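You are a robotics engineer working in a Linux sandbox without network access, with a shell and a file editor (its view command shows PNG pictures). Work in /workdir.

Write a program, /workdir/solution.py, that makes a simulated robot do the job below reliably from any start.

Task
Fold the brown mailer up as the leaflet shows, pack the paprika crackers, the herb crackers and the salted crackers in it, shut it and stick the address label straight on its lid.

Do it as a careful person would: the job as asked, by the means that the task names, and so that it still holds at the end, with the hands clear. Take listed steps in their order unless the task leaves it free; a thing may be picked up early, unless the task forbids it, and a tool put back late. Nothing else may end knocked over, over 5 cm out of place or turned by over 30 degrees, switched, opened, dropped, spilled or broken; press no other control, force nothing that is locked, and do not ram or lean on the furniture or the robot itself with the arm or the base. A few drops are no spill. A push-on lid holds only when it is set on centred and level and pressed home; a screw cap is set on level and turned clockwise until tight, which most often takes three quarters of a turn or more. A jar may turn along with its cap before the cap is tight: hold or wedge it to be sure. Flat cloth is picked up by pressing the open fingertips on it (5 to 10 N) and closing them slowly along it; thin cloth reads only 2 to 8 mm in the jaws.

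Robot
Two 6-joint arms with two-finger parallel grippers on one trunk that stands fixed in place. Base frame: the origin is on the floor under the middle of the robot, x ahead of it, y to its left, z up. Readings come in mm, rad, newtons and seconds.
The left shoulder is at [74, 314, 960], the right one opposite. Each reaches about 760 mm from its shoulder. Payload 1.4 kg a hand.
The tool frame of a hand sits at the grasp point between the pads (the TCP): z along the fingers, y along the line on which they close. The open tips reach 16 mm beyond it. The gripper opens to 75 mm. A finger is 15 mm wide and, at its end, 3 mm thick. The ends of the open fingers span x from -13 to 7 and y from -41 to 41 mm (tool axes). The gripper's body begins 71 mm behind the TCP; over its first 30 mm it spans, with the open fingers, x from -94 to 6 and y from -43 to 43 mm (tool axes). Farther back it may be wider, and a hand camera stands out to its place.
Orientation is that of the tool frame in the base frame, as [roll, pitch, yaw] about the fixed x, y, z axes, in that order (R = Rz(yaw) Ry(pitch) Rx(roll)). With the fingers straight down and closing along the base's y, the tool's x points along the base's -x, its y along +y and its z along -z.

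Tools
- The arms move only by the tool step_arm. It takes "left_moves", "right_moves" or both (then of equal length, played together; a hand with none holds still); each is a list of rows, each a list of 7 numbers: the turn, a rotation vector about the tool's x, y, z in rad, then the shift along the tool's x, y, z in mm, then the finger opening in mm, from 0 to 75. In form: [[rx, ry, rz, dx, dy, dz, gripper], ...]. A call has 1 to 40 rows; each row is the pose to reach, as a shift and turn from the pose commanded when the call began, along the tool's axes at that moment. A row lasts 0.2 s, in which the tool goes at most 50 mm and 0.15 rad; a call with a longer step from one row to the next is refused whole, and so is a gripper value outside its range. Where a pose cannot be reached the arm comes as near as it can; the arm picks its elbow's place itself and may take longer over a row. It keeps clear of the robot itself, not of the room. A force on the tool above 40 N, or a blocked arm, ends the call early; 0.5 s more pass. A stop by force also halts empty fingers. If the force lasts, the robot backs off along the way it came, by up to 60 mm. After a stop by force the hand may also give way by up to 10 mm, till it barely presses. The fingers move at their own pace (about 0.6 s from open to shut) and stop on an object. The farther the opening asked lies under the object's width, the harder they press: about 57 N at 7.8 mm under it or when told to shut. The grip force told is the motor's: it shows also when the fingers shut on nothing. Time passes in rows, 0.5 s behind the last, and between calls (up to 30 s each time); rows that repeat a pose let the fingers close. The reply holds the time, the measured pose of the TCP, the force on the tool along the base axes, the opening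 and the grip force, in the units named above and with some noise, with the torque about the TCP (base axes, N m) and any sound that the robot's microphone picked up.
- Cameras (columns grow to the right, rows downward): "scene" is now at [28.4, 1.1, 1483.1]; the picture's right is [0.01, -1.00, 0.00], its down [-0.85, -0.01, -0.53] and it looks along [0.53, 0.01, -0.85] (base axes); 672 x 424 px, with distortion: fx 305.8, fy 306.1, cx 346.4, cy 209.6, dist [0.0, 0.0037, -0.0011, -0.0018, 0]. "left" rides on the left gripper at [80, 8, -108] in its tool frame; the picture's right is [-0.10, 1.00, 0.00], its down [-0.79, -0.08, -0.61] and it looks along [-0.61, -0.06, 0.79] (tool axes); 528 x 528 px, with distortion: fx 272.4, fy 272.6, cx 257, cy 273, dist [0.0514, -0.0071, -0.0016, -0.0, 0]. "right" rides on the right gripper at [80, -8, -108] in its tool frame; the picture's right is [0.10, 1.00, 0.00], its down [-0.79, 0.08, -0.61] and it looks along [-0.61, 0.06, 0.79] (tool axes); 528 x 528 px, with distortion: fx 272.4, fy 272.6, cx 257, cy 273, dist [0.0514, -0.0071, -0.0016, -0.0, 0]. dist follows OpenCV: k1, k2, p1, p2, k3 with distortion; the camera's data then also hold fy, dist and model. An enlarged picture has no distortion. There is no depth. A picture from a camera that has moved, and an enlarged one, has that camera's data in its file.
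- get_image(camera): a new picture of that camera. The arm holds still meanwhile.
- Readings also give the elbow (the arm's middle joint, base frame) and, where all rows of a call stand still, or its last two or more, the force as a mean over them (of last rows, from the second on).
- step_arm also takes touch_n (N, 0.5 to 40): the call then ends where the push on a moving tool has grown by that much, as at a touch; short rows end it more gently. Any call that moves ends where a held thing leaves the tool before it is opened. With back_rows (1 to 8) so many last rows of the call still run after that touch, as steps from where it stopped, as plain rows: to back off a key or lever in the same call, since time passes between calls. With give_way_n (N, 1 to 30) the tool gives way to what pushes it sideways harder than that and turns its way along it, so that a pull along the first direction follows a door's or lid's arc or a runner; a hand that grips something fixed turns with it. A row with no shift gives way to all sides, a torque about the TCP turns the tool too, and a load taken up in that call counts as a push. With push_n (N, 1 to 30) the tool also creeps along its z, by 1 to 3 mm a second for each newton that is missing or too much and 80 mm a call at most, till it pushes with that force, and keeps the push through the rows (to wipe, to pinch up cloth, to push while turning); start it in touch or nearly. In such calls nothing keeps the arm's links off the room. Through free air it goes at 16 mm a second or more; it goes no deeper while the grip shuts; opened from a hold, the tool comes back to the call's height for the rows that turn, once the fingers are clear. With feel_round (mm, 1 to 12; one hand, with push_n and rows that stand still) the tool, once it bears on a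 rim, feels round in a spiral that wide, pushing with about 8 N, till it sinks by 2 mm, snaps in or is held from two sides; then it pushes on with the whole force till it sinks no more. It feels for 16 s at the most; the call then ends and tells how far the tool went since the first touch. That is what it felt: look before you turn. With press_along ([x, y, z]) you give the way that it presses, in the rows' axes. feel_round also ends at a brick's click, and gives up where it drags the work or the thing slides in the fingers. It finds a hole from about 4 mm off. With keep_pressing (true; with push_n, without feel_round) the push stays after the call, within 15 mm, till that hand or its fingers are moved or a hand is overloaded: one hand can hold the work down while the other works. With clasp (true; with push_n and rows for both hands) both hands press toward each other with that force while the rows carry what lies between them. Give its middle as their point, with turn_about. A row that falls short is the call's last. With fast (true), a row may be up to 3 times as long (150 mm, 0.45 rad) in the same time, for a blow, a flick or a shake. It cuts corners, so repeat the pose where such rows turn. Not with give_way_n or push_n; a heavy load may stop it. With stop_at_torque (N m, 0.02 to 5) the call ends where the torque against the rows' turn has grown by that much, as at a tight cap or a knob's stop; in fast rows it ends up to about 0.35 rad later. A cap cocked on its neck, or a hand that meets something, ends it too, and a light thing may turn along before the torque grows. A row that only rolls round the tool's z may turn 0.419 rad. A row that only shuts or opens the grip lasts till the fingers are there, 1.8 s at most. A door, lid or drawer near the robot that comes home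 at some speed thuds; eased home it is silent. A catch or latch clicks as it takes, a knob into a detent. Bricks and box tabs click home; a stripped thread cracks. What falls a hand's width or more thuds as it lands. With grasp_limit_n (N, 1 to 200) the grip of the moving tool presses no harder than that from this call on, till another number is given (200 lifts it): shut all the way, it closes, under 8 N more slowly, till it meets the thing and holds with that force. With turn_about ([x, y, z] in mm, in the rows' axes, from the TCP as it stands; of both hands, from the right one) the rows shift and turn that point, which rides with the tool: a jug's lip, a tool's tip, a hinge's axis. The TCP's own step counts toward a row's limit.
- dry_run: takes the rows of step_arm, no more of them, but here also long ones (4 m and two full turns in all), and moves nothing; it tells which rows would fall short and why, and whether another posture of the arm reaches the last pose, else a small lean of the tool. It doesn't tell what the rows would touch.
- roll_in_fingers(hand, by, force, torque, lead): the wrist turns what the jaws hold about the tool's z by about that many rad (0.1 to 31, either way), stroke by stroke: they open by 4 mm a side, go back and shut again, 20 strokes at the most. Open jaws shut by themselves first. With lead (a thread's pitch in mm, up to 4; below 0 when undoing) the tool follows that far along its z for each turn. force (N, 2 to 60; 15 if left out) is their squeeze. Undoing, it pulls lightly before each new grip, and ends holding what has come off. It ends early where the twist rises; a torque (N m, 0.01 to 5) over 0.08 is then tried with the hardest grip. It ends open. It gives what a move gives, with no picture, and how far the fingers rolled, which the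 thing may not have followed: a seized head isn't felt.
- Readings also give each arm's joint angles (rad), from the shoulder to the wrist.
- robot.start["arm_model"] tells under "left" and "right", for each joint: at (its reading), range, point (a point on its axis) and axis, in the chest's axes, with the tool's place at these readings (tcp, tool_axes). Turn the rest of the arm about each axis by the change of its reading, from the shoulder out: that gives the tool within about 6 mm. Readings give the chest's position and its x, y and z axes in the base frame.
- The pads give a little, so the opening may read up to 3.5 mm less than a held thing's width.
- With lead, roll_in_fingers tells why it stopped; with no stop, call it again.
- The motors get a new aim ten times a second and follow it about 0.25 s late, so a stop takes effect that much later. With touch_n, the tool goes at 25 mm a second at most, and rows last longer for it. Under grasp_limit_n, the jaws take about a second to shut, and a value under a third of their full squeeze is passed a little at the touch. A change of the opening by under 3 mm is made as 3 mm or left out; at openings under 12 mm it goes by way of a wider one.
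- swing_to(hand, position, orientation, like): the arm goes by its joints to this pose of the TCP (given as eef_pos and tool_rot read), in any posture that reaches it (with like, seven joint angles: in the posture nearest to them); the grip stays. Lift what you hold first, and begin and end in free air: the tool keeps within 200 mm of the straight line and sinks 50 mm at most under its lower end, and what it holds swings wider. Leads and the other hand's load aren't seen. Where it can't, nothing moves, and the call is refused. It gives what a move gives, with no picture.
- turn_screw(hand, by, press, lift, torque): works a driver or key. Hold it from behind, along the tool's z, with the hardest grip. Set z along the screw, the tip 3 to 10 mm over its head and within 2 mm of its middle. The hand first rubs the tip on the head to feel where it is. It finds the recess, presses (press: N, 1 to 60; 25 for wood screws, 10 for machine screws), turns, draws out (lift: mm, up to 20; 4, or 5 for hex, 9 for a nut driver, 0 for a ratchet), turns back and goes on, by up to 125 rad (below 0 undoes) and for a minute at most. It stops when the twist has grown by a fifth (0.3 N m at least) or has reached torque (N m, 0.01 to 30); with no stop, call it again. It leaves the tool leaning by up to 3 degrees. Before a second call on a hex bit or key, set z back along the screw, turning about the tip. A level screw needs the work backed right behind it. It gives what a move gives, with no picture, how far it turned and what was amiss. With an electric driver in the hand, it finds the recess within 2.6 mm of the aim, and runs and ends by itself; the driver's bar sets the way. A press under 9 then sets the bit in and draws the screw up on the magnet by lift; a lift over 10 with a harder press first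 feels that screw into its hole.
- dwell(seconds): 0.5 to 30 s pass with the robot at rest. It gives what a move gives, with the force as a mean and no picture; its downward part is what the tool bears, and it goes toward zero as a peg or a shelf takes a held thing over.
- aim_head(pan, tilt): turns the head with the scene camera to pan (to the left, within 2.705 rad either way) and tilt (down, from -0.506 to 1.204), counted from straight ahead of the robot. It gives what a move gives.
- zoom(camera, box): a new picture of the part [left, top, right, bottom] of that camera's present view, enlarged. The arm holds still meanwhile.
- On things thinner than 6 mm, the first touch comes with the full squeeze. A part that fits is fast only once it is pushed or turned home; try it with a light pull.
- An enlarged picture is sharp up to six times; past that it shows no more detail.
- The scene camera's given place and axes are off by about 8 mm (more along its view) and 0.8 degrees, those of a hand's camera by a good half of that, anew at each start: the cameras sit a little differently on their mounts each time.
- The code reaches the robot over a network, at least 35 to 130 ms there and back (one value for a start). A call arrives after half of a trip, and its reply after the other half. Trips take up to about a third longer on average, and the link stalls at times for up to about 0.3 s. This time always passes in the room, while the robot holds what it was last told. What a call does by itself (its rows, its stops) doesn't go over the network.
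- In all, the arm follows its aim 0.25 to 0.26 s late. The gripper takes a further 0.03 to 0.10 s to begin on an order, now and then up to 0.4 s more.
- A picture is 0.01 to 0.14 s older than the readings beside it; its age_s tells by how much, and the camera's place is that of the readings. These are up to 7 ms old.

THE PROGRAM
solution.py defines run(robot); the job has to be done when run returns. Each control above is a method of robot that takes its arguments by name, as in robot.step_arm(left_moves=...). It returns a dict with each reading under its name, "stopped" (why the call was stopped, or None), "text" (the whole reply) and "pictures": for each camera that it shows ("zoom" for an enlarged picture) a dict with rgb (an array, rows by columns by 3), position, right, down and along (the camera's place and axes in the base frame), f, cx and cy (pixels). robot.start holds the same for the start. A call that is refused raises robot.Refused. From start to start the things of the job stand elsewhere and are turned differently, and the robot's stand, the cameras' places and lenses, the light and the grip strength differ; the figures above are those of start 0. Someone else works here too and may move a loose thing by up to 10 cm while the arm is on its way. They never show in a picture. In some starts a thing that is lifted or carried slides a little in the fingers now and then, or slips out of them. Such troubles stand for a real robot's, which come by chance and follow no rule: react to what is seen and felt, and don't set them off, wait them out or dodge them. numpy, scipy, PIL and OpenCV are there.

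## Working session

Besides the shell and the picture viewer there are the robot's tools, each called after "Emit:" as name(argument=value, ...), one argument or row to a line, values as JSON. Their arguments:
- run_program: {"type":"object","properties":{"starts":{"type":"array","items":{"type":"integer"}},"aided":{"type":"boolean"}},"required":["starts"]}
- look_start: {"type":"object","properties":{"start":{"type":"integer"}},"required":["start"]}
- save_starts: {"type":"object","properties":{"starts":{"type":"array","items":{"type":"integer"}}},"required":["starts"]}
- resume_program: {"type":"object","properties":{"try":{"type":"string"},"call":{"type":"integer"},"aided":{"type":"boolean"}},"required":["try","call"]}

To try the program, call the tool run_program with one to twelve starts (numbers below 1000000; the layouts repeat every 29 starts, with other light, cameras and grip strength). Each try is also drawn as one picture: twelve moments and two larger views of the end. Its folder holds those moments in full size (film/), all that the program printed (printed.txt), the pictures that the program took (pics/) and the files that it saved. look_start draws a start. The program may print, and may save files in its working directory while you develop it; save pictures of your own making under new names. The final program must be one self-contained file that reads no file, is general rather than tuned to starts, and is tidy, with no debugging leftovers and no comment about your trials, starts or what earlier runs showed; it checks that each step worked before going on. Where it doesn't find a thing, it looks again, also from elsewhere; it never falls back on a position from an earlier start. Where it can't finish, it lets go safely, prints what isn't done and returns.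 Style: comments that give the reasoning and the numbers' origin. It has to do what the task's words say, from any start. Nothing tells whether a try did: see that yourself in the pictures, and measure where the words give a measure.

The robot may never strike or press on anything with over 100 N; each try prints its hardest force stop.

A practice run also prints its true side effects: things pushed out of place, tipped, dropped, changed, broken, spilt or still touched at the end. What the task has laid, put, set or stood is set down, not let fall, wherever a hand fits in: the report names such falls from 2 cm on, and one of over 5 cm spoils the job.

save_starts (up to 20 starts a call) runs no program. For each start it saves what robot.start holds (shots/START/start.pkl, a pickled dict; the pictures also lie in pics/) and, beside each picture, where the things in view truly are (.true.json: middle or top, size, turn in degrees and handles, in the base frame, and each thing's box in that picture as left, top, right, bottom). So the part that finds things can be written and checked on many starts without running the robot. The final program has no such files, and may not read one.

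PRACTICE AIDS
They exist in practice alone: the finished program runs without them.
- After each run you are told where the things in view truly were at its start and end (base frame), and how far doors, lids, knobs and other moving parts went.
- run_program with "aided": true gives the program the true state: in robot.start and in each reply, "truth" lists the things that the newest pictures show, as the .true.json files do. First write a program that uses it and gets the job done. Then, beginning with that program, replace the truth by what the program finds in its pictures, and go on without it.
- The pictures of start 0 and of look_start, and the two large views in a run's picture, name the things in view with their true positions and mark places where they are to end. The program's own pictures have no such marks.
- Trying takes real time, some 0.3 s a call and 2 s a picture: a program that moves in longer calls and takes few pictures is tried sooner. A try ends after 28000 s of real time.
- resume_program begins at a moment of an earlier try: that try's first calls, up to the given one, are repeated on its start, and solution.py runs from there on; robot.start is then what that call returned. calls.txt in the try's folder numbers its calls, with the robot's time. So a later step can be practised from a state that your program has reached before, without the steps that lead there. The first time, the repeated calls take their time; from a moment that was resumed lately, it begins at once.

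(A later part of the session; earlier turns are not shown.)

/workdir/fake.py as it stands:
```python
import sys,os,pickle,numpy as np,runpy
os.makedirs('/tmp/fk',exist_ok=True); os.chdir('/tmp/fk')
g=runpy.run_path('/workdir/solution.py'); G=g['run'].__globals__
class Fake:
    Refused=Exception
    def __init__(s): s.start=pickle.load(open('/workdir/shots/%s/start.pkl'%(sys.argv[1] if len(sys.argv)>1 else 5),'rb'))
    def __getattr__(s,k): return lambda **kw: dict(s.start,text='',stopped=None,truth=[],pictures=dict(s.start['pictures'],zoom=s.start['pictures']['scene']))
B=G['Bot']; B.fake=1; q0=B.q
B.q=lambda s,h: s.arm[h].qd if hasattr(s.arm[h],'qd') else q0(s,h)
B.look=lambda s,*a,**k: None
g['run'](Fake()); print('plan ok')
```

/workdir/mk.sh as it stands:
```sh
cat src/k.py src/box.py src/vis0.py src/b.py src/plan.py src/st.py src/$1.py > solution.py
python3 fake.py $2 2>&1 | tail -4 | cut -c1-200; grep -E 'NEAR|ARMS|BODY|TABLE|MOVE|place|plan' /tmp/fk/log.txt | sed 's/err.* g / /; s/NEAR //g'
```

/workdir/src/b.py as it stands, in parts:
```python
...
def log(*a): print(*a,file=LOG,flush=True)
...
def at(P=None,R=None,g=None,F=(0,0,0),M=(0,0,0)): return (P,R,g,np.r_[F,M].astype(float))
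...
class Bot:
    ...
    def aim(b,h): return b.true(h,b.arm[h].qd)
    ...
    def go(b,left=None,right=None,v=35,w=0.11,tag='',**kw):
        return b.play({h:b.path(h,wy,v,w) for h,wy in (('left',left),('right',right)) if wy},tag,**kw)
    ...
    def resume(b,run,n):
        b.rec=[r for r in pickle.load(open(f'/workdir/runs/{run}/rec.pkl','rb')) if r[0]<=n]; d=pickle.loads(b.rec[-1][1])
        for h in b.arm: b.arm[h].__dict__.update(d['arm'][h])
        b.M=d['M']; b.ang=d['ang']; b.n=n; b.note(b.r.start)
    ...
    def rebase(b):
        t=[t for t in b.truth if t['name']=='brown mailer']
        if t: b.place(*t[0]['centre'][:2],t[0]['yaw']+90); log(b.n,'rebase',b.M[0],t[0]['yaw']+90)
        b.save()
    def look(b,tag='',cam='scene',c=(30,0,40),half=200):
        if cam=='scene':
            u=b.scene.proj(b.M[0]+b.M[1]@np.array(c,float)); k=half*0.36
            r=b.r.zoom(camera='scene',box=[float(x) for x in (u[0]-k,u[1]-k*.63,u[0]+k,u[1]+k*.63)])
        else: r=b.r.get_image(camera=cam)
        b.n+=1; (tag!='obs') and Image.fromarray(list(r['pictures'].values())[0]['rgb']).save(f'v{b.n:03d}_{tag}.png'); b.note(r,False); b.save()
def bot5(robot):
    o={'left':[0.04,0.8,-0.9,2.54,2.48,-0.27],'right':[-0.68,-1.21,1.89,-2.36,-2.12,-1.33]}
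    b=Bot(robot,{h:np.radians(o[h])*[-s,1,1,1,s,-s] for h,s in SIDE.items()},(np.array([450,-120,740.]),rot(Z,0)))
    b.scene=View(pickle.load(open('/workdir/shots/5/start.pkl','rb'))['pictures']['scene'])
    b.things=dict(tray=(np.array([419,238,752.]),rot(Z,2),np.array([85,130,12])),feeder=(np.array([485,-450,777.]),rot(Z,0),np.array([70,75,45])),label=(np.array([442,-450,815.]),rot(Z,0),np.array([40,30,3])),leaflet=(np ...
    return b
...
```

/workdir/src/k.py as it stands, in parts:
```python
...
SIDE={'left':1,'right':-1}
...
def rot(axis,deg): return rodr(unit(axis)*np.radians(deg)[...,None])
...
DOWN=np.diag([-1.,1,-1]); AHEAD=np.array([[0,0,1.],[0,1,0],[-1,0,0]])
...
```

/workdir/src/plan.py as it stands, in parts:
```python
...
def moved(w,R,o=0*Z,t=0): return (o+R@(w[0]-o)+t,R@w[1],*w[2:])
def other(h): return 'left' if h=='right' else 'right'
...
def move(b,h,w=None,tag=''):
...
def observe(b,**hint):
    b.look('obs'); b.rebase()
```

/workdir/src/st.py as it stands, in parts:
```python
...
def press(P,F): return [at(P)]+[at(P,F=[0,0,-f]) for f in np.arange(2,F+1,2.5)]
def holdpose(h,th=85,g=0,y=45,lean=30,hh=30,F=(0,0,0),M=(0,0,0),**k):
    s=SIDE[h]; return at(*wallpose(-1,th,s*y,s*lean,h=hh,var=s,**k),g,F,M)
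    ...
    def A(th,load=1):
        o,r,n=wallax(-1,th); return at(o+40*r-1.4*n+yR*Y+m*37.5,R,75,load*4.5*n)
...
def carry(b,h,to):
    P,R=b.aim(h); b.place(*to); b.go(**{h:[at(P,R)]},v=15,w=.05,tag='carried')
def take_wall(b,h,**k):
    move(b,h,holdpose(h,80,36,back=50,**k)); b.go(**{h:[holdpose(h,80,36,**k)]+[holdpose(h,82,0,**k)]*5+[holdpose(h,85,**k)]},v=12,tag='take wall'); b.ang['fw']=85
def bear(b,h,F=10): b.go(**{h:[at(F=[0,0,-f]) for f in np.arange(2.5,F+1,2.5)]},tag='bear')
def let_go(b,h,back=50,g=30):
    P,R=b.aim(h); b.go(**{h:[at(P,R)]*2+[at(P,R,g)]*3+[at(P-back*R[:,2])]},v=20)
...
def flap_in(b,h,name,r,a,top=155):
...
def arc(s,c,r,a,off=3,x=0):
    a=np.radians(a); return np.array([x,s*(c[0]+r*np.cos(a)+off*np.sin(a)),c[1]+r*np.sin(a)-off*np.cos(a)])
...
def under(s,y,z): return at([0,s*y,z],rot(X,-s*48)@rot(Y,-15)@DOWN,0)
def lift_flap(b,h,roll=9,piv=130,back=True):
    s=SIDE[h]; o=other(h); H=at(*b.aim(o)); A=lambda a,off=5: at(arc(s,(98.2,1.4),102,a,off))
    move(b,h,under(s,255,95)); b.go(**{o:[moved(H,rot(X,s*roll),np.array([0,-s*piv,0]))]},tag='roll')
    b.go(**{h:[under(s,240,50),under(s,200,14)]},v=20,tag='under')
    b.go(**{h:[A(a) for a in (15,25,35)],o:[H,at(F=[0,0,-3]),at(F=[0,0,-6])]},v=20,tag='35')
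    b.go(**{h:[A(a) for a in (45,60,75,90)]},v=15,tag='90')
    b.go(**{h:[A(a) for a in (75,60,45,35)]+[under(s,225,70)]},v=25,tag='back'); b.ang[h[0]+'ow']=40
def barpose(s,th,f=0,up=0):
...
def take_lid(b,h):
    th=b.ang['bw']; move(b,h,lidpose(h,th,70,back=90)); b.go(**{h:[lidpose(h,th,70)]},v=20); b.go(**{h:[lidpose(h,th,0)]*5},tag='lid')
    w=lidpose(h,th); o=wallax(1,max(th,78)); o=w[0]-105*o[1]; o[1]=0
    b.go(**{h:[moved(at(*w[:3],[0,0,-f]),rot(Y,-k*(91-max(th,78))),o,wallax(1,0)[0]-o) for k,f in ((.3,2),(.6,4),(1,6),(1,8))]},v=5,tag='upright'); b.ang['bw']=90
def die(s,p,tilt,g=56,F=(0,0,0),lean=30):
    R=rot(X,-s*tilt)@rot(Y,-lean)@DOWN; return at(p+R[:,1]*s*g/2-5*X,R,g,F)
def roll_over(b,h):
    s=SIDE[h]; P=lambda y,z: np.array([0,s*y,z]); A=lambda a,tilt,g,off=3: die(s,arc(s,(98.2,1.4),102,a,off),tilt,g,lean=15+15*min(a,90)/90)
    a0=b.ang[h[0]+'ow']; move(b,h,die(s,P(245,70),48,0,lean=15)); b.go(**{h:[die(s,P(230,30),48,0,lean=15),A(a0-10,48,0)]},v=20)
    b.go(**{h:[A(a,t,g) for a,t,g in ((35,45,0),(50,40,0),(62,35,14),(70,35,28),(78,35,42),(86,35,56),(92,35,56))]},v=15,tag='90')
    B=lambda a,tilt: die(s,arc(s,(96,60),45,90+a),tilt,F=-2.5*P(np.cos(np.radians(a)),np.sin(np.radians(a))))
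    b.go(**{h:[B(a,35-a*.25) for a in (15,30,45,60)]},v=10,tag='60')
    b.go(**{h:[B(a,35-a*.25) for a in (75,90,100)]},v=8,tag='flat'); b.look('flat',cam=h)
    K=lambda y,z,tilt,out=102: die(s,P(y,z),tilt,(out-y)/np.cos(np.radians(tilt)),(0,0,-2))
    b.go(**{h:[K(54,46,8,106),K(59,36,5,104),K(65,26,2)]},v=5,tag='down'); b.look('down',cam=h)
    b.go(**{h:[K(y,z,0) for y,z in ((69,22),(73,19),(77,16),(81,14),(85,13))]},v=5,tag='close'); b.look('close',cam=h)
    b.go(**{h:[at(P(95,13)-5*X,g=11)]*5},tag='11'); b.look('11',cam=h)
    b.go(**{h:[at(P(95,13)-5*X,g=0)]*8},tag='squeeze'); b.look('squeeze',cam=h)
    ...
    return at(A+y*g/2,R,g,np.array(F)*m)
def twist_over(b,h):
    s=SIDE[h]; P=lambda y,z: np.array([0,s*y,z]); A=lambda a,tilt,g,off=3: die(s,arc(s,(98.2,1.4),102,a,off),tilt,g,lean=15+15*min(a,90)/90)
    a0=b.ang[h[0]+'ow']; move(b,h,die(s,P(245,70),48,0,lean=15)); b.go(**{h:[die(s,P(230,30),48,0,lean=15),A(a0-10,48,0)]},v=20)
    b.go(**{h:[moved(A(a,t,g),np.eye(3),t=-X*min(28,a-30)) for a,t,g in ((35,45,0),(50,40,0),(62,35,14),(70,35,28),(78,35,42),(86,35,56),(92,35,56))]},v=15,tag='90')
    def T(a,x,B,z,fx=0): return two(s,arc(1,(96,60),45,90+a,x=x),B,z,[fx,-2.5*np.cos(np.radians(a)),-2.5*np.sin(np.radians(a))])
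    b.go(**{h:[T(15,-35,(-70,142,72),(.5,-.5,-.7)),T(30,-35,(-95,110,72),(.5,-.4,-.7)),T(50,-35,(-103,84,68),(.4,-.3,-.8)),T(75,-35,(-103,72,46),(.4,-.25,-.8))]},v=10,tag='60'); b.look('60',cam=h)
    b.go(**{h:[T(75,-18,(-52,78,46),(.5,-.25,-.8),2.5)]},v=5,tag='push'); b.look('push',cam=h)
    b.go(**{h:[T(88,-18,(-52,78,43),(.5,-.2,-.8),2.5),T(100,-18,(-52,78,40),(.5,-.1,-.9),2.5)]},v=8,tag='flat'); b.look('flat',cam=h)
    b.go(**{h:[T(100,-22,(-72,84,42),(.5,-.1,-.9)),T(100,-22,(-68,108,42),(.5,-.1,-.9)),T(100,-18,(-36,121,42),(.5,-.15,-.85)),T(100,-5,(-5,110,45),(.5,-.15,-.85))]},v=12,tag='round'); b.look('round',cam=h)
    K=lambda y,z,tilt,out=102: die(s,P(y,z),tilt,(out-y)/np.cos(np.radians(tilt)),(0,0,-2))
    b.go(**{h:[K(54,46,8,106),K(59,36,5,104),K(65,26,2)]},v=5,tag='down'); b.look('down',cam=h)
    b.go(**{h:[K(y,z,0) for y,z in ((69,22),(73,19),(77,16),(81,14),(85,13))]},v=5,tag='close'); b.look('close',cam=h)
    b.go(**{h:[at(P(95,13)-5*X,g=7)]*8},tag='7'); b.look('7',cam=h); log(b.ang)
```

```bash
cd /workdir; cat > src/e20.py <<'E'
def show(b,h):
    f=b.last[h+'_finger_force']; b.look('obs',cam=h); log({k:b.ang[k] for k in ('fw','bw',h[0]+'ow',h[0]+'wt',h[0]+'iw')},f)
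def sidepose(s,z=28,g=0,F=(0,0,0),lean=25,tilt=0): return at([-8,s*95,z],rot(X,-s*tilt)@rot(Y,-lean)@DOWN,g,F)
def anchor(b,h):
    s=SIDE[h]; move(b,h,sidepose(s,85,40)); b.go(**{h:[sidepose(s,g=40)]+[sidepose(s)]*5},v=15,tag='anchor')
def roll2(b,h):
    s=SIDE[h]; o=other(h); P=lambda y,z: np.array([0,s*y,z]); A=lambda a,tilt,g,off=3: die(s,arc(s,(98.2,1.4),102,a,off),tilt,g,lean=15+15*min(a,90)/90)
    H=at(*b.aim(o)); move(b,h,die(s,P(255,95),48,0,lean=15)); b.go(**{o:[moved(H,rot(X,s*8),np.array([0,-s*99.6,0]))]},tag='roll')
    b.go(**{h:[die(s,P(240,45),48,0,lean=15),die(s,P(202,14),48,0,lean=15)]},v=20,tag='under')
    b.go(**{h:[A(a,t,0) for a,t in ((15,48),(25,48),(35,45))],o:[H,at(F=[0,0,-3]),at(F=[0,0,-6])]},v=20,tag='35')
    b.go(**{h:[A(a,t,g) for a,t,g in ((50,40,0),(62,35,14),(70,35,28),(78,35,42),(86,35,56),(92,35,56))]},v=15,tag='90')
    B=lambda a,tilt: die(s,arc(s,(96,60),45,90+a),tilt,F=-2.5*P(np.cos(np.radians(a)),np.sin(np.radians(a))))
    b.go(**{h:[B(a,35-a*.25) for a in (15,30,45,60,75,90,100)]},v=10,tag='flat')
    K=lambda y,z,tilt,out=102: die(s,P(y,z),tilt,(out-y)/np.cos(np.radians(tilt)),(0,0,-2))
    b.go(**{h:[K(54,46,8,106),K(59,36,5,104),K(65,26,2)]},v=5,tag='down')
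    b.go(**{h:[K(y,z,0) for y,z in ((69,22),(73,20),(77,19))]},v=5,tag='close'); show(b,h)
def seat(b,h,N=15):
    s=SIDE[h]; P=lambda y,z: np.array([-5,s*y,z])
    b.go(**{h:[at(P(94,19),g=0)]*10},tag='shut',grasp_limit_n=N); show(b,h)
    for z,F in ((16,6),(13,12),(10,16),(8,20)):
        b.go(**{h:[at(P(94,z),F=[0,0,-F],g=0)]*2},v=3,tag='drag%d'%F); show(b,h)
    b.go(**{h:[at(P(94,14))]*3},v=3,tag='rest'); b.go(**{h:[at(g=17)]*3+[at(g=36)]*3+[at(P(94,85))]},tag='open',grasp_limit_n=200); show(b,h)
    R=rot(X,s*8)@rot(Y,-20)@rot(Z,-s*90)@DOWN; P=lambda z:[0,s*90,z]
    b.go(**{h:[at(P(80),R,0),at(P(68),R,0)]}); b.go(**{h:press(P(59),20)+[at(F=[0,0,-20])]*3},v=3,tag='press'); b.go(**{h:[at(P(62))]*2+[at(P(100))]},v=15,tag='off'); show(b,h)
def run(robot):
    b=bot5(robot); b.resume('058_start5',166); b.rebase()
    anchor(b,'left'); let_go(b,'right',80,60); move(b,'right'); carry(b,'left',(380,-30,0)); bear(b,'left'); observe(b)
    flap_in(b,'right','rbe',74.5,133); roll2(b,'right'); seat(b,'right')
E
bash mk.sh e20
```

```text
plan ok
168 anchor t=0 l  75.0 l:lfe -0@4 l:lbe 3@4 l:low -4@4 l:lwt -4@4 l:liw -3@4
169  t=0 r  75.0 r:l -3@0 r:rlw -4@0
171 carried t=0 l  75.0 l:lfe -0@2 l:lbe 3@2 l:low -4@2 l:lwt -4@2 l:liw -3@2
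172 bear t=0 l  75.0 l:lfe -0@0 l:lbe 3@0 l:low -4@0 l:lwt -4@0 l:liw -3@0
175 top t=0 r  75.0 r:rbe -4@8 r:riw 1@24 r:rlw 1@10
178 roll t=0 l  75.0 l:lfe -3@0 l:lbe 3@0 l:low -5@1 l:lwt -5@1 l:liw -3@0
180 35 t=0 l  75.0 l:lfe -3@0 l:lbe 3@1 l:low -4@1 l:lwt -4@1 l:liw -3@1
180 35 t=0 r  75.0 l:lfe -3@0 l:lbe 3@1 l:low -4@1 l:lwt -4@1 l:liw -3@1
182 flat t=0 r  75.0 r:rfe 1@9
183 down t=0 r  75.0 r:rfe -4@5 r:rbe 2@5
184 close t=0 r  75.0 r:rfe -5@1 r:rbe 0@2
185 shut t=0 r  75.0 r:rfe -1@0 r:rbe 4@0
186 drag6 t=0 r  75.0 r:rfe -1@1 r:rbe 3@1
187 drag12 t=0 r  75.0 r:rfe -3@1 r:rbe 3@1
188 drag16 t=0 r  75.0 r:base 5@0 r:rfe -4@0 r:rbe 2@0 r:row 5@0
189 drag20 t=0 r  75.0 r:base 3@0 r:rfe -5@0 r:rbe 2@0 r:row 3@0
190 rest t=0 r  75.0 r:base 5@0 r:rfe -5@0 r:rbe 2@0 r:row 4@0
191 open t=0 r  75.0 r:rfe -5@0 r:rbe -1@0
192  t=0 r  75.0 ARMS -33@15/16 r:tf 2@4
193 press t=0 r  75.0 ARMS -34@3/15
194 off t=0 r  75.0 ARMS -34@0/8
```

```bash
cd /workdir; sed -i 's/R=rot(X,s\*8)@rot(Y,-20)@rot(Z,-s\*90)@DOWN; P=lambda z:\[0,s\*90,z\]/R=rot(Y,-15)@rot(Z,s*45)@DOWN; P=lambda z:[0,s*92,z]/' src/e20.py; bash mk.sh e20 | tail -3
```

```text
192  t=0 r  75.0 r:tf 1@3 r:rlw 6@8
193 press t=0 r  75.0 r:rlw 0@2
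194 off t=0 r  75.0 r:rlw 1@0
```

Emit:
resume_program(
  try="058_start5",
  call=166,
  aided=true,
)

```text
start 5: the program ran to its end; ended at 372 s after 37 calls; force stops 0; side effects: mailer left side is still touched; mailer left inner is still touched; picture: runs/059_start5/film.png
truly, at the start (base frame, mm): brown mailer middle [450.0, -120.0, 741.0], turned -90.0 degrees; paprika crackers middle [415.0, 313.0, 753.0], turned -174.0 degrees; brown mailer inside top [454.0, -120.0, 743.0], turned -90.0 degrees; herb crackers middle [419.0, 238.0, 753.0], turned 179.0 degrees; salted crackers middle [422.0, 163.0, 753.0], turned -175.0 degrees; address label middle [442.0, -450.0, 815.0], turned -90.0 degrees; brown mailer right front ear middle [366.0, -240.0, 741.0], turned to -0.0 degrees (shut 90.0, open 0.0); brown mailer front wall middle [365.0, -120.0, 741.0], turned to 0.0 degrees (shut 90.0, open 0.0); brown mailer right outer wall middle [450.0, -248.0, 741.0], turned to -0.0 degrees (shut 90.0, open 0.0); brown mailer right wall top middle [450.0, -280.0, 741.0], turned to 0.0 degrees (shut 90.0, open 0.0); brown mailer right inner wall middle [450.0, -312.0, 741.0], turned to 0.0 degrees (shut 90.0, open 0.0); brown mailer left front ear middle [366.0, 0.0, 741.0], turned to -0.0 degrees (shut 90.0, open 0.0); brown mailer right back ear middle [534.0, -240.0, 741.0], turned to 0.0 degrees (shut 90.0, open 0.0); brown mailer back wall middle [536.0, -120.0, 741.0], turned to -0.0 degrees (shut 90.0, open 0.0); brown mailer left outer wall middle [450.0, 8.0, 741.0], turned to -0.0 degrees (shut 90.0, open 0.0); brown mailer left wall top middle [450.0, 40.0, 741.0], turned to 0.0 degrees (shut 90.0, open 0.0)
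truly, at the end (base frame, mm): brown mailer middle [379.0, -33.0, 741.0], turned -91.0 degrees; paprika crackers middle [415.0, 313.0, 753.0], turned -175.0 degrees; brown mailer inside top [383.0, -33.0, 743.0], turned -91.0 degrees; herb crackers middle [419.0, 238.0, 753.0], turned 178.0 degrees; salted crackers middle [447.0, 159.0, 753.0], turned 176.0 degrees; address label middle [442.0, -450.0, 815.0], turned -90.0 degrees; brown mailer left outer wall middle [380.0, 66.0, 771.0], turned to 89.6 degrees (shut 90.0, open 0.0); brown mailer left inner wall middle [380.0, 59.0, 771.0], turned to 87.7 degrees (shut 90.0, open 0.0); brown mailer left wall top middle [380.0, 62.0, 799.0], turned to 92.8 degrees (shut 90.0, open 0.0); brown mailer left front ear middle [349.0, 63.0, 769.0], turned to 89.5 degrees (shut 90.0, open 0.0); brown mailer right lid wing middle [439.0, -142.0, 855.0], turned to -1.2 degrees (shut 90.0, open 0.0); brown mailer right back ear middle [412.0, -135.0, 770.0], turned to 73.1 degrees (shut 90.0, open 0.0); brown mailer right inner wall middle [378.0, -189.0, 779.0], turned to 1.5 degrees (shut 90.0, open 0.0); brown mailer left lid wing middle [440.0, 75.0, 855.0], turned to 0.4 degrees (shut 90.0, open 0.0); brown mailer right front ear middle [325.0, -152.0, 769.0], turned to 8.1 degrees (shut 90.0, open 0.0); brown mailer front wall middle [323.0, -32.0, 770.0], turned to 90.0 degrees (shut 90.0, open 0.0)
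truly, parts that move: brown mailer right front ear turns from 90 (shut) to 0 (open) degrees: -0 at the start, -18.4 to 103.7 on the way, 8.1 at the end; brown mailer front wall turns from 90 (shut) to 0 (open) degrees: 0 at the start, 0 to 90 on the way, 90 at the end; brown mailer right outer wall turns from 90 (shut) to 0 (open) degrees: -0 at the start, -0 to 15.4 on the way, 2.3 at the end; brown mailer right wall top turns from 90 (shut) to 0 (open) degrees: 0 at the start, 0 to 157.1 on the way, 87.1 at the end; brown mailer right inner wall turns from 90 (shut) to 0 (open) degrees: 0 at the start, 0 to 13.6 on the way, 1.5 at the end; brown mailer left front ear turns from 90 (shut) to 0 (open) degrees: -0 at the start, -0 to 89.9 on the way, 89.5 at the end; brown mailer right back ear turns from 90 (shut) to 0 (open) degrees: 0 at the start, -0.9 to 144.2 on the way, 73.1 at the end; brown mailer back wall turns from 90 (shut) to 0 (open) degrees: -0 at the start, -0 to 89.5 on the way, 89.5 at the end
```

```bash
cd /workdir; d=$(ls -dt runs/* | head -1); grep -v '^route' $d/log.txt | cut -c1-170
```

```text
        box [0 0 2] yaw -6 tilt 0 bw=90 l=1 lbe=90 lfe=90 liw=86 low=90 lwt=94 rbe=-1 rlw=-1
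166 rebase [362. -64. 740.] -6.0
168 anchor t=307 l err [0.7 1.3 1.5] [-0.2 -0.2  0. ] F [-1  0  1] M [ 2 -3 18] g 8.8
        box [0 0 1] yaw -6 tilt 0 fw=88 l=1 lbe=90 lfe=90 liw=86 low=90 lwt=94 rbe=-1 rlw=-1
171 carried t=316 l err [ 0.7 -1.3  2.6] [-0.3 -0.5 -0.2] F [ 1 -1  0] M [ 7  4 -2] g 8.8
        box [-1 -4  2] yaw 0 tilt 0 bw=90 fw=88 l=1 lbe=90 lfe=90 liw=86 low=90 lwt=94
172 bear t=317 l err [-1.  -0.4  0.2] [-0.5  0.1  0. ] F [ 2 -2  7] M [ 1 -1  2] g 8.8
        box [-1 -3  2] yaw 0 tilt 0 bw=90 fw=88 l=1 lbe=90 lfe=90 liw=86 low=90 lwt=94
173 rebase [379. -33. 740.] 0.0
176 top t=333 r err [-6.1 -4.5 -6.3] [-1.2  1.6 -0.3] F [-1 -1  0] M [0 3 1] g 0.0
        box [-1  1  2] yaw 0 tilt 0 bw=90 lbe=90 lfe=90 liw=86 low=90 lwt=94 rbe=144 rfe=71 rwt=1
177 away t=335 r err [ 1.7  1.7 -0.2] [-0.3  0.3 -0.2] F [0 0 0] M [-2  1 -3] g 0.0
        box [-1  1  2] yaw 0 tilt 0 lbe=90 lfe=90 liw=86 low=90 lwt=94 rbe=73 riw=1 rlw=-1 rwt=1
179 roll t=340 l err [1.1 0.1 2.6] [ 0.3 -0.2 -0.1] F [0 0 1] M [ 8 -2  0] g 8.7
        box [ 0  2 14] yaw 0 tilt 7 bw=90 fw=88 lbe=90 lfe=90 liw=86 low=90 lwt=94 riw=1 rwt=1
180 under t=342 r err [-2.5  1.1 -1.7] [0.  0.8 0. ] F [-1  0  0] M [2 1 0] g 0.0
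        box [ 0  2 14] yaw 0 tilt 7 fw=88 lbe=90 lfe=90 liw=86 low=90 lwt=94 riw=1 rwt=1
181 35 t=343 l err [ 0.2 -1.9  1. ] [-0.5  0.3 -0. ] F [0 1 6] M [-26 -19  -6] g 8.7
181 35 t=343 r err [-0.6 -4.1 -5.6] [-1.4  0.6 -0.6] F [ 0 -2 -2] M [-3  1  1] g 0.0
        box [ 1 -1  5] yaw 0 tilt 2 lbe=90 lfe=90 liw=86 low=90 lwt=94 rfe=71 riw=14 row=15 rwt=17
182 90 t=345 r err [ 0.6 -4.8 -0.4] [-1.   0.2 -0.5] F [ 1 -2  0] M [-8  1  1] g 56.3
        box [ 1 -1  3] yaw 0 tilt 1 lbe=90 lfe=90 liw=88 low=90 lwt=93 rbe=73 rfe=72 riw=10 rlw=-1 rwt=77
183 flat t=348 r err [-2.4 -6.4 -4.9] [-1.9  1.1 -0.2] F [-1  0  1] M [-4 -1  3] g 56.2
        box [1 0 2] yaw -1 tilt 0 lbe=90 lfe=90 liw=88 low=90 lwt=92 rbe=79 rfe=79 riw=10 row=1 rwt=132
184 down t=350 r err [-2.2 -0.7 -1.7] [-0.6  0.6  0.3] F [-1 -1  3] M [-5 -1 -1] g 37.2
        box [1 0 1] yaw -1 tilt 0 lbe=90 lfe=90 liw=88 low=90 lwt=92 rbe=99 rfe=99 riw=10 rwt=153
185 close t=351 r err [-1.9  0.3 -1.1] [-0.4  0.5 -0. ] F [-1  0  3] M [-6  2 -4] g 25.2
        box [1 0 1] yaw -1 tilt 0 lbe=90 lfe=90 liw=88 low=90 lwt=92 rbe=104 rfe=104 riw=12 rwt=157
{'fw': 87.9, 'bw': 89.5, 'row': -0.0, 'rwt': 157.1, 'riw': 11.5} 0.0
187 shut t=354 r err [-0.5  0.2  1.9] [-0.   0.1  0.5] F [2 0 0] M [7 8 3] g 2.5
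        box [1 0 2] yaw -1 tilt 0 lbe=90 lfe=90 liw=88 low=90 lwt=93 rbe=73 rfe=92 riw=2 row=2 rwt=87
{'fw': 87.9, 'bw': 89.5, 'row': 2.3, 'rwt': 87.2, 'riw': 1.5} 17.8
189 drag6 t=355 r err [-0.2 -0.7  1.2] [0.1 0.3 0.4] F [1 0 7] M [ 8 15  4] g 2.5
        box [0 0 1] yaw -1 tilt 0 lbe=90 lfe=90 liw=88 low=90 lwt=92 rbe=73 rfe=92 riw=2 row=2 rwt=87
{'fw': 87.9, 'bw': 89.5, 'row': 2.3, 'rwt': 87.2, 'riw': 1.5} 17.9
191 drag12 t=357 r err [-1.   1.   2.3] [0.  0.3 0.8] F [-2 -1 20] M [5 6 7] g 2.5
        box [0 0 1] yaw -1 tilt 0 lbe=90 lfe=90 liw=88 low=90 lwt=92 rbe=73 rfe=92 riw=2 row=2 rwt=87
{'fw': 87.9, 'bw': 89.5, 'row': 2.3, 'rwt': 87.2, 'riw': 1.5} 18.1
193 drag16 t=358 r err [-1.4 -0.3  1.8] [-0.2  0.5  0.8] F [-2 -2 21] M [ 10 -11   2] g 2.9
        box [0 0 1] yaw -1 tilt 0 lbe=90 lfe=90 liw=88 low=90 lwt=92 rbe=73 rfe=92 riw=2 row=2 rwt=87
{'fw': 87.9, 'bw': 89.5, 'row': 2.3, 'rwt': 87.2, 'riw': 1.5} 15.8
195 drag20 t=360 r err [-4.6 -1.8 -3.7] [-0.4  1.   0.7] F [-1  0 22] M [  4 -10   5] g 2.9
        box [0 0 1] yaw -1 tilt 0 lbe=90 lfe=90 liw=88 low=90 lwt=92 rbe=73 rfe=92 riw=2 row=2 rwt=87
{'fw': 87.9, 'bw': 89.5, 'row': 2.3, 'rwt': 87.2, 'riw': 1.5} 16.2
197 rest t=361 r err [ 1.5  0.1 -3.7] [-0.  -0.1 -0.1] F [0 0 0] M [ -2 -11  -2] g 2.6
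        box [0 0 3] yaw -1 tilt 1 lbe=90 lfe=90 liw=88 low=90 lwt=93 rbe=73 rfe=91 riw=2 row=2 rwt=87
198 open t=364 r err [-0.3 -0.6 -0.6] [-0.1  0.4  0.2] F [0 0 0] M [-1 -2  1] g 35.6
        box [0 0 2] yaw -1 tilt 0 lbe=90 lfe=90 liw=88 low=90 lwt=93 rbe=73 rfe=72 riw=2 rlw=-1
{'fw': 87.9, 'bw': 89.5, 'row': 2.3, 'rwt': 87.2, 'riw': 1.5} 0.0
201 press t=370 r err [-47.7 -26.6 -40.9] [-5.8  9.8 -0. ] F [1 0 1] M [0 5 0] g 0.0
        box [0 0 1] yaw -1 tilt 0 lbe=90 lfe=90 liw=88 low=90 lwt=93 rbe=73 rfe=-18 riw=2 row=2 rwt=87
202 off t=372 r err [-0.3 -0.4 -0.8] [-0.1  0.5 -0.2] F [0 0 0] M [-2 -5  1] g 0.0
        box [0 0 1] yaw -1 tilt 0 lbe=90 lfe=90 liw=88 low=90 lwt=93 rbe=73 rfe=8 riw=2 rlw=-1
{'fw': 90.0, 'bw': 89.5, 'row': 2.3, 'rwt': 87.1, 'riw': 1.5} 40.5
```

```bash
cd /workdir; python3 - <<'E'
s=open('src/e20.py').read(); s=s[:s.index('def run')]
i=s.index('def roll2'); j=s.index('    B=lambda a,tilt')
s=s[:i]+'''def roll2(b,h):
    s=SIDE[h]; P=lambda y,z: np.array([0,s*y,z]); A=lambda a,tilt,g,off=3: die(s,arc(s,(98.2,1.4),102,a,off),tilt,g,lean=15+15*min(a,90)/90)
    a0=b.ang[h[0]+'ow']; move(b,h,die(s,P(245,70),48,0,lean=15)); b.go(**{h:[die(s,P(230,30),48,0,lean=15),A(a0-10,48,0)]},v=20)
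    b.go(**{h:[A(a,t,g) for a,t,g in ((45,42,0),(62,35,14),(70,35,28),(78,35,42),(86,35,56),(92,35,56))]},v=15,tag='90')
'''+s[j:]
t=open('src/st.py').read()
t=t.replace("[A(a) for a in (45,60,75,90)]},v=15,tag='90')","[A(a) for a in (45,60,75,90,98)]},v=15,tag='90')").replace("[A(a) for a in (75,60,45,35)]+[under(s,225,70)]","[A(a) for a in (85,70,55,45)]+[under(s,225,80)]")
i=t.index("    b.go(**{h:[K(y,z,0) for y,z in ((69,22),(73,19),(77,16),(81,14),(85,13))]},v=5,tag='close'); b.look('close',cam=h)\n    b.go(**{h:[at(P(95,13)-5*X,g=7)]")
t=t[:i]+"    b.go(**{h:[K(y,z,0) for y,z in ((69,22),(73,20),(77,19))]},v=5,tag='close')\n"
import re
i=t.index('def twist_over'); t=t[:i]+re.sub(r"; b\.look\('\w+',cam=h\)","",t[i:])
open('src/st.py','w').write(t+s)
E
cat > src/e21.py <<'E'
def run(robot):
    b=bot5(robot); b.resume('044_start5',106)
    take_wall(b,'left'); carry(b,'left',(375,-60,0)); bear(b,'left'); observe(b)
    flap_in(b,'right','rbe',74.5,133); lift_flap(b,'right'); b.go(left=[holdpose('left',90)]); carry(b,'left',(360,-65,-5)); let_go(b,'left'); move(b,'left'); observe(b)
    take_lid(b,'right'); observe(b); twist_over(b,'left'); seat(b,'left')
    anchor(b,'left'); let_go(b,'right',80,60); move(b,'right'); carry(b,'left',(380,-30,0)); bear(b,'left'); observe(b)
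    roll2(b,'right'); seat(b,'right'); move(b,'right'); observe(b); log(b.ang)
E
bash mk.sh e21 | grep -E 'ARMS|BODY|TABLE|MOVE|plan|Err'
```

```text
plan ok
```

Emit:
resume_program(
  try="044_start5",
  call=106,
  aided=true,
)

```text
start 5: the program ran to its end; ended at 371 s after 84 calls; force stops 1, the hardest at 40 N; side effects: mailer left back ear is still touched; mailer left dust is still touched; picture: runs/060_start5/film.png
truly, at the start (base frame, mm): brown mailer middle [450.0, -120.0, 741.0], turned -90.0 degrees; paprika crackers middle [415.0, 313.0, 753.0], turned -174.0 degrees; brown mailer inside top [454.0, -120.0, 743.0], turned -90.0 degrees; herb crackers middle [419.0, 238.0, 753.0], turned 179.0 degrees; salted crackers middle [422.0, 163.0, 753.0], turned -175.0 degrees; address label middle [442.0, -450.0, 815.0], turned -90.0 degrees; brown mailer right front ear middle [366.0, -240.0, 741.0], turned to -0.0 degrees (shut 90.0, open 0.0); brown mailer front wall middle [365.0, -120.0, 741.0], turned to 0.0 degrees (shut 90.0, open 0.0); brown mailer right outer wall middle [450.0, -248.0, 741.0], turned to -0.0 degrees (shut 90.0, open 0.0); brown mailer right wall top middle [450.0, -280.0, 741.0], turned to 0.0 degrees (shut 90.0, open 0.0); brown mailer right inner wall middle [450.0, -312.0, 741.0], turned to 0.0 degrees (shut 90.0, open 0.0); brown mailer left front ear middle [366.0, 0.0, 741.0], turned to -0.0 degrees (shut 90.0, open 0.0); brown mailer right back ear middle [534.0, -240.0, 741.0], turned to 0.0 degrees (shut 90.0, open 0.0); brown mailer back wall middle [536.0, -120.0, 741.0], turned to -0.0 degrees (shut 90.0, open 0.0); brown mailer left outer wall middle [450.0, 8.0, 741.0],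 turned to -0.0 degrees (shut 90.0, open 0.0); brown mailer left wall top middle [450.0, 40.0, 741.0], turned to 0.0 degrees (shut 90.0, open 0.0)
truly, at the end (base frame, mm): brown mailer middle [394.0, -35.0, 742.0], turned -81.0 degrees; paprika crackers middle [415.0, 313.0, 753.0], turned -175.0 degrees; brown mailer inside top [398.0, -34.0, 743.0], turned -81.0 degrees; herb crackers middle [419.0, 238.0, 753.0], turned 178.0 degrees; salted crackers middle [447.0, 159.0, 753.0], turned 176.0 degrees; address label middle [442.0, -450.0, 815.0], turned -90.0 degrees; brown mailer left front ear middle [336.0, 61.0, 775.0], turned to 71.1 degrees (shut 90.0, open 0.0); brown mailer left back ear middle [410.0, 67.0, 769.0], turned to 82.6 degrees (shut 90.0, open 0.0); brown mailer left outer wall middle [375.0, 90.0, 751.0], turned to 19.1 degrees (shut 90.0, open 0.0); brown mailer left inner wall middle [372.0, 111.0, 794.0], turned to 37.3 degrees (shut 90.0, open 0.0); brown mailer left wall top middle [371.0, 118.0, 764.0], turned to 49.3 degrees (shut 90.0, open 0.0); brown mailer left lid wing middle [435.0, 81.0, 855.0], turned to -1.6 degrees (shut 90.0, open 0.0); brown mailer front wall middle [328.0, -45.0, 769.0], turned to 70.9 degrees (shut 90.0, open 0.0); brown mailer back wall middle [449.0, -27.0, 771.0], turned to 90.6 degrees (shut 90.0, open 0.0); brown mailer lid middle [450.0, -26.0, 855.0], turned to -1.8 degrees (shut 90.0, open 0.0); order tray middle [419.0, 238.0, 746.0], turned -178.0 degrees
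truly, parts that move: brown mailer right front ear turns from 90 (shut) to 0 (open) degrees: -0 at the start, -5.1 to 142.2 on the way, 38 at the end; brown mailer front wall turns from 90 (shut) to 0 (open) degrees: 0 at the start, -0.1 to 144.8 on the way, 70.9 at the end; brown mailer right outer wall turns from 90 (shut) to 0 (open) degrees: -0 at the start, -4.7 to 2.3 on the way, -0 at the end; brown mailer right wall top turns from 90 (shut) to 0 (open) degrees: 0 at the start, -0.1 to 157.4 on the way, 86.8 at the end; brown mailer right inner wall turns from 90 (shut) to 0 (open) degrees: 0 at the start, 0 to 11.9 on the way, 0.8 at the end; brown mailer left front ear turns from 90 (shut) to 0 (open) degrees: -0 at the start, -16.1 to 142.2 on the way, 71.1 at the end; brown mailer right back ear turns from 90 (shut) to 0 (open) degrees: 0 at the start, -1 to 149.1 on the way, 75.3 at the end; brown mailer back wall turns from 90 (shut) to 0 (open) degrees: -0 at the start, -0 to 139.2 on the way, 90.6 at the end
```

```bash
cd /workdir; d=$(ls -dt runs/* | head -1); grep -v '^route' $d/log.txt | cut -c1-170 | sed 's/ M \[[^]]*\]//; s/\] \[[^]]*\] F/] F/; s/ lfe=9. lbe=9.//; s/ r\?l\?lw=-\?[0-2]\b//g; s/        box/  box/'
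```

```text
  box [1 1 1] yaw 1 tilt 0 fw=81 lbe=79 lfe=72 liw=1 low=31 lwt=1 rbe=-1 rfe=72 rwt=1
108 take wall t=229 l err [ 2.4 -2.4  4.7] F [0 0 1] g 2.5
  box [ 6 -2  3] yaw 0 tilt 1 bw=60 fw=83 lbe=79 lfe=72 liw=1 low=29 lwt=1 rfe=72 rwt=1
109 carried t=230 l err [ 2.1 -3.   2.8] F [ 1  0 -2] g 2.5
  box [ 5 -4  2] yaw -1 tilt 0 fw=84 lbe=79 lfe=72 liw=1 low=27 lwt=1 rfe=72 riw=1 rwt=1
110 bear t=232 l err [-0.4  0.3 -0.5] F [ 0 -2  8] g 2.5
  box [ 4 -2  1] yaw -1 tilt 0 fw=84 lbe=79 lfe=72 liw=1 low=26 lwt=1 rfe=72 riw=1 rwt=1
111 rebase [379. -62. 740.] -1.0
114 top t=245 r err [-4.6 -1.9 -4.8] F [-2 -1  1] g 0.0
  box [0 0 1] yaw -1 tilt 0 bw=60 fw=84 lfe=72 low=26 lwt=1 rbe=149 rfe=72 rwt=1
115 away t=247 r err [ 1.6 -0.3 -2.8] F [ 1  0 -1] g 0.0
  box [0 0 1] yaw -1 tilt 0 fw=84 lfe=72 low=26 lwt=1 rbe=75 rfe=72 riw=1 rwt=1
117 roll t=251 l err [ 0.5  2.4 -0.6] F [ 1 -1  0] g 2.5
  box [-1  6 17] yaw -1 tilt 8 bw=60 fw=83 lbe=79 lfe=72 liw=1 low=28 lwt=1 rfe=72 riw=1 rwt=1
118 under t=253 r err [  5.3 -19.8  17. ] F [-17  -9  22] g 0.0
  box [-2  5 17] yaw -1 tilt 8 bw=60 fw=82 lbe=79 lfe=72 liw=1 low=28 lwt=1 riw=1 rwt=1
119 35 t=254 l err [ 0.4  2.  -0.2] F [-1  1  6] g 2.5
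119 35 t=254 r err [-1.4 -0.6 -0.3] F [ 0 -1  0] g 0.0
  box [2 4 1] yaw 0 tilt 0 fw=84 lbe=79 lfe=71 low=25 lwt=1 rbe=75 rfe=72 riw=1 row=1 rwt=1
120 90 t=257 r err [-0.8  0.6 -0.4] F [ 0  0 -1] g 0.0
  box [2 4 1] yaw 0 tilt 0 fw=84 lbe=79 lfe=72 low=25 lwt=1 rbe=75 rfe=72 row=1 rwt=1
121 back t=259 r err [-0.9  1.2 -2.3] F [-2  1  0] g 0.0
  box [2 4 1] yaw 0 tilt 0 bw=60 fw=84 lbe=79 lfe=72 liw=1 low=25 lwt=1 riw=1 row=1 rwt=1
123 carried t=261 l err [ 6.8 -0.5  4. ] F [ 2 -1  0] g 2.5
  box [13  2  3] yaw -4 tilt 1 bw=61 fw=87 lbe=79 lfe=70 liw=1 low=17 lwt=1 riw=1 row=1 rwt=1
126 rebase [372. -64. 740.] -5.0
129 lid t=276 r err [-4.5  1.1  1.6] F [ 0 -1  2] g 2.3
  box [13  4  2] yaw -6 tilt 1 bw=66 fw=80 l=10 rbe=75 rfe=71 riw=1 row=1 rwt=1
130 upright t=279 r err [-2.3 -1.5 -8.9] F [1 0 6] g 2.3
  box [-4  2  1] yaw -7 tilt 0 bw=87 fw=80 l=3 rbe=75 rfe=71 riw=1 row=1 rwt=1
131 rebase [368. -62. 740.] -7.0
134 90 t=286 l err [ 1.5  2.2 -0.6] F [0 1 0] g 55.8
  box [-2 -1  1] yaw -5 tilt 0 bw=87 l=4 lbe=89 lfe=89 liw=4 low=88 lwt=5 rbe=75
135 60 t=290 l err [ 0.2 -0.5  0.1] F [1 0 4] g 72.8
  box [-2 -1  1] yaw -5 tilt 0 bw=87 fw=74 l=4 lbe=90 lfe=98 liw=15 low=90 lwt=59 rbe=75
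136 push t=292 l err [-7.1  0.4 -1.9] F [-4  1  4] g 51.2
  box [2 0 1] yaw -7 tilt 0 bw=88 fw=91 l=2 lbe=90 lfe=90 liw=11 low=90 lwt=68 rbe=75
137 flat t=293 l err [-8.3  4.4 -3.1] F [-4  1  3] g 46.1
  box [4 0 1] yaw -8 tilt 0 bw=89 fw=89 l=2 lbe=90 lfe=90 liw=11 low=90 lwt=92 rbe=75
138 round t=296 l err [-9.7  1.  -5.4] F [-2  0  2] g 59.4
  box [ 3 -1  1] yaw -7 tilt 0 fw=84 l=2 lbe=89 lfe=89 liw=18 low=87 lwt=92 rbe=75
139 down t=298 l err [-2.2 -1.2  2.1] F [-1  1  4] g 36.8
  box [ 3 -1  1] yaw -7 tilt 0 fw=86 l=2 lbe=89 lfe=90 liw=45 low=88 lwt=96 rbe=75
140 close t=299 l err [-0.3 -0.8  2.5] F [0 0 3] g 24.7
  box [ 3 -1  1] yaw -7 tilt 0 fw=86 l=2 lbe=90 lfe=90 liw=61 low=90 lwt=98 rbe=75
141 shut t=302 l err [ 0.8 -4.4  3.8] F [-1  0  1] g 22.8
  box [ 3 -1  1] yaw -7 tilt 0 fw=85 l=2 lbe=90 lfe=89 liw=66 low=89 lwt=95 rbe=75
{'fw': 85.3, 'bw': 88.6, 'low': 89.2, 'lwt': 94.8, 'liw': 66.3} 12.3
143 drag6 t=303 l err [-0.8 -3.7  4.2] F [-2 -1 11] g 22.4
  box [ 3 -1  1] yaw -7 tilt 0 fw=85 l=2 lbe=89 lfe=89 liw=67 low=89 lwt=94 rbe=75
{'fw': 85.1, 'bw': 88.6, 'low': 89.1, 'lwt': 94.1, 'liw': 67.4} 10.8
145 drag12 t=304 l err [-2.1 -4.   5.7] F [-2  0 18] g 22.4
  box [ 3 -1  1] yaw -7 tilt 0 fw=85 l=2 lbe=89 lfe=89 liw=68 low=89 lwt=94 rbe=75
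{'fw': 85.1, 'bw': 88.6, 'low': 89.1, 'lwt': 94.1, 'liw': 67.5} 10.1
147 drag16 t=306 l err [-3.9 -3.4  6.4] F [-3  1 21] g 22.5
  box [ 3 -1  1] yaw -7 tilt 0 fw=85 l=2 lbe=89 lfe=89 liw=68 low=89 lwt=94 rbe=75
{'fw': 85.1, 'bw': 88.6, 'low': 89.0, 'lwt': 94.1, 'liw': 67.5} 11.2
149 drag20 t=307 l err [-6.9 -2.   3.8] F [-3  1 25] g 22.8
  box [ 3 -1  1] yaw -7 tilt 0 fw=85 l=2 lbe=89 lfe=89 liw=68 low=89 lwt=94 rbe=75
{'fw': 85.1, 'bw': 88.6, 'low': 89.0, 'lwt': 94.0, 'liw': 67.7} 12.6
151 rest t=308 l err [ 0.6 -4.5  6.3] F [-2  1  2] g 22.6
  box [ 3 -1  1] yaw -7 tilt 0 fw=85 l=2 lbe=89 lfe=89 liw=69 low=89 lwt=93 rbe=75
152 open t=311 l err [ 0.8 -3.2  1.5] F [-1  0 -2] g 35.5
  box [ 1 -1  2] yaw -6 tilt 0 bw=88 l=2 lbe=85 lfe=79 liw=41 low=50 lwt=55 rbe=75
{'fw': 84.9, 'bw': 88.3, 'low': 50.4, 'lwt': 55.1, 'liw': 40.9} 0.1
155 press t=317 l err [-10.1  14.7 -18.7] F [-1 -2  9] g 0.0 the left forearm leant on something, up to 6 N
  box [ 1 -1  2] yaw -6 tilt 0 bw=88 l=2 lbe=79 lfe=72 liw=45 low=18 lwt=58 rbe=75
156 off t=319 l err [ 1.6 -0.8  1.3] F [ 1  1 -1] g 0.0 the left forearm leant on something, up to 6 N
  box [ 1 -1  1] yaw -6 tilt 0 bw=88 l=2 lbe=79 lfe=72 liw=41 low=25 lwt=54 rbe=75
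{'fw': 84.9, 'bw': 88.2, 'low': 25.3, 'lwt': 54.4, 'liw': 40.6} 39.7
MOVE left  gap 4
159 anchor t=326 l err [ 6.4 -3.1  6. ] F [-1  1  3] g 2.0
  box [ 1 -1  1] yaw -6 tilt 0 fw=80 l=2 lbe=94 lfe=72 liw=41 low=28 lwt=55 rbe=75
162 carried t=334 l err [ 4.9 -5.2  6.3] F [0 0 1] g 2.0
  box [ 16 -14   2] yaw 10 tilt 1 bw=88 fw=80 lbe=82 lfe=72 liw=37 low=24 lwt=50
163 bear t=336 l err [ 3.  -2.2  3.5] F [ 0 -2 10] g 2.0
  box [ 16 -14   3] yaw 10 tilt 1 bw=89 fw=80 l=-1 lbe=80 lfe=72 liw=37 low=22 lwt=49
164 rebase [396. -44. 740.] 10.0
166  t=340 r err [ -0.6 -14.5  20.7] F [ -4 -10  12] g 0.0 TABLE -8@5/6
167 90 t=343 r err [ 0.3 -4.6 -0.8] F [ 1 -1  0] g 56.6
  box [1 9 3] yaw 9 tilt 1 lbe=82 lfe=72 liw=37 low=20 lwt=49 rbe=75 rfe=71 riw=9 rwt=72
168 flat t=346 r err [-4.6 -5.3 -5.1] F [-1 -1  2] g 56.6
  box [-1  9  1] yaw 8 tilt 0 lbe=82 lfe=72 liw=37 low=19 lwt=49 rbe=75 rfe=73 riw=9 rwt=126
169 down t=348 r err [-4.2  1.3 -3. ] F [-3 -1  4] g 37.4
  box [-1  9  1] yaw 8 tilt 0 lbe=82 lfe=72 liw=37 low=19 lwt=49 rbe=98 rfe=97 riw=9 rwt=152
170 close t=349 r err [-3.6  2.8 -1.5] F [0 1 4] g 25.2
  box [-1  9  1] yaw 8 tilt 0 lbe=82 lfe=71 liw=37 low=19 lwt=49 rbe=104 rfe=102 riw=10 rwt=157
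{'fw': 79.9, 'bw': 89.6, 'row': -0.0, 'rwt': 157.4, 'riw': 9.9} 0.1
172 shut t=352 r err [-2.2  7.4  3.3] F [-2  2  3] g 17.3
  box [0 9 3] yaw 9 tilt 1 lbe=82 lfe=71 liw=37 low=20 lwt=49 rbe=100 rfe=98 riw=10 row=-5 rwt=157
{'fw': 79.9, 'bw': 89.6, 'row': -4.7, 'rwt': 157.0, 'riw': 10.4} 8.8
174 drag6 t=353 r err [-3.1  8.1  2.6] F [-3  3 11] g 18.2
  box [0 9 2] yaw 9 tilt 0 lbe=82 lfe=71 liw=37 low=19 lwt=49 rbe=103 rfe=101 riw=10 row=-1 rwt=157
{'fw': 79.9, 'bw': 89.6, 'row': -0.9, 'rwt': 156.7, 'riw': 10.4} 13.7
176 drag12 t=354 r err [-4.2  8.7  4.2] F [-3  2 20] g 18.5
  box [0 9 1] yaw 9 tilt 0 lbe=82 lfe=71 liw=37 low=19 lwt=49 rbe=103 rfe=101 riw=10 rwt=157
{'fw': 79.9, 'bw': 89.6, 'row': -0.1, 'rwt': 157.0, 'riw': 10.4} 15.1
178 drag16 t=355 r err [-5.9  8.5  4.6] F [-6  3 26] g 18.7
  box [0 9 1] yaw 9 tilt 0 lbe=82 lfe=71 liw=37 low=19 lwt=49 rbe=104 rfe=102 riw=11 rwt=157
{'fw': 79.9, 'bw': 89.6, 'row': -0.1, 'rwt': 157.1, 'riw': 10.8} 16.0
180 drag20 t=356 r err [-10.2   7.6   2.3] F [-6  2 30] g 18.9
  box [0 9 1] yaw 9 tilt 0 lbe=82 lfe=71 liw=37 low=19 lwt=49 rbe=105 rfe=102 riw=11 rwt=157
{'fw': 79.9, 'bw': 89.6, 'row': -0.1, 'rwt': 157.0, 'riw': 11.5} 17.2
182 rest t=358 r err [-1.4  9.8  4.5] F [-3  3  5] g 17.7
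  box [0 9 2] yaw 9 tilt 0 lbe=82 lfe=71 liw=37 low=19 lwt=49 rbe=104 rfe=102 riw=12 rwt=157
183 open t=361 r err [-0.8  2.3 -1.4] F [ 1  1 -1] g 35.5
  box [0 9 2] yaw 9 tilt 0 lbe=82 lfe=71 liw=37 low=19 lwt=49 rbe=75 rfe=72 riw=2
{'fw': 79.9, 'bw': 89.6, 'row': -0.5, 'rwt': 156.8, 'riw': 2.2} 0.1
186 press t=367 r err [-52.4 -15.3 -45.1] F [1 0 0] g 0.0
  box [0 9 1] yaw 9 tilt 0 lbe=82 lfe=71 liw=37 low=19 lwt=49 rbe=75 rfe=12 riw=1 rwt=87
187 off t=369 r err [-1.1 -0.2 -1.9] F [ 1  1 -1] g 0.0
  box [0 9 2] yaw 9 tilt 0 lbe=83 lfe=71 liw=37 low=19 lwt=49 rbe=75 rfe=38 riw=1
{'fw': 79.9, 'bw': 89.6, 'row': -0.0, 'rwt': 86.8, 'riw': 0.8} 40.3
190 rebase [394. -35. 740.] 9.0
{'fw': 70.9, 'bw': 90.6, 'riw': 0.8, 'rfe': 38.0, 'rwt': 86.8, 'row': -0.0, 'rlw': -1.4, 'rbe': 75.3, 'l': -1.8, 'tf': -0.3, 'lfe': 71.1, 'low': 19.1, 'lwt': 49.3, 'lbe':
```

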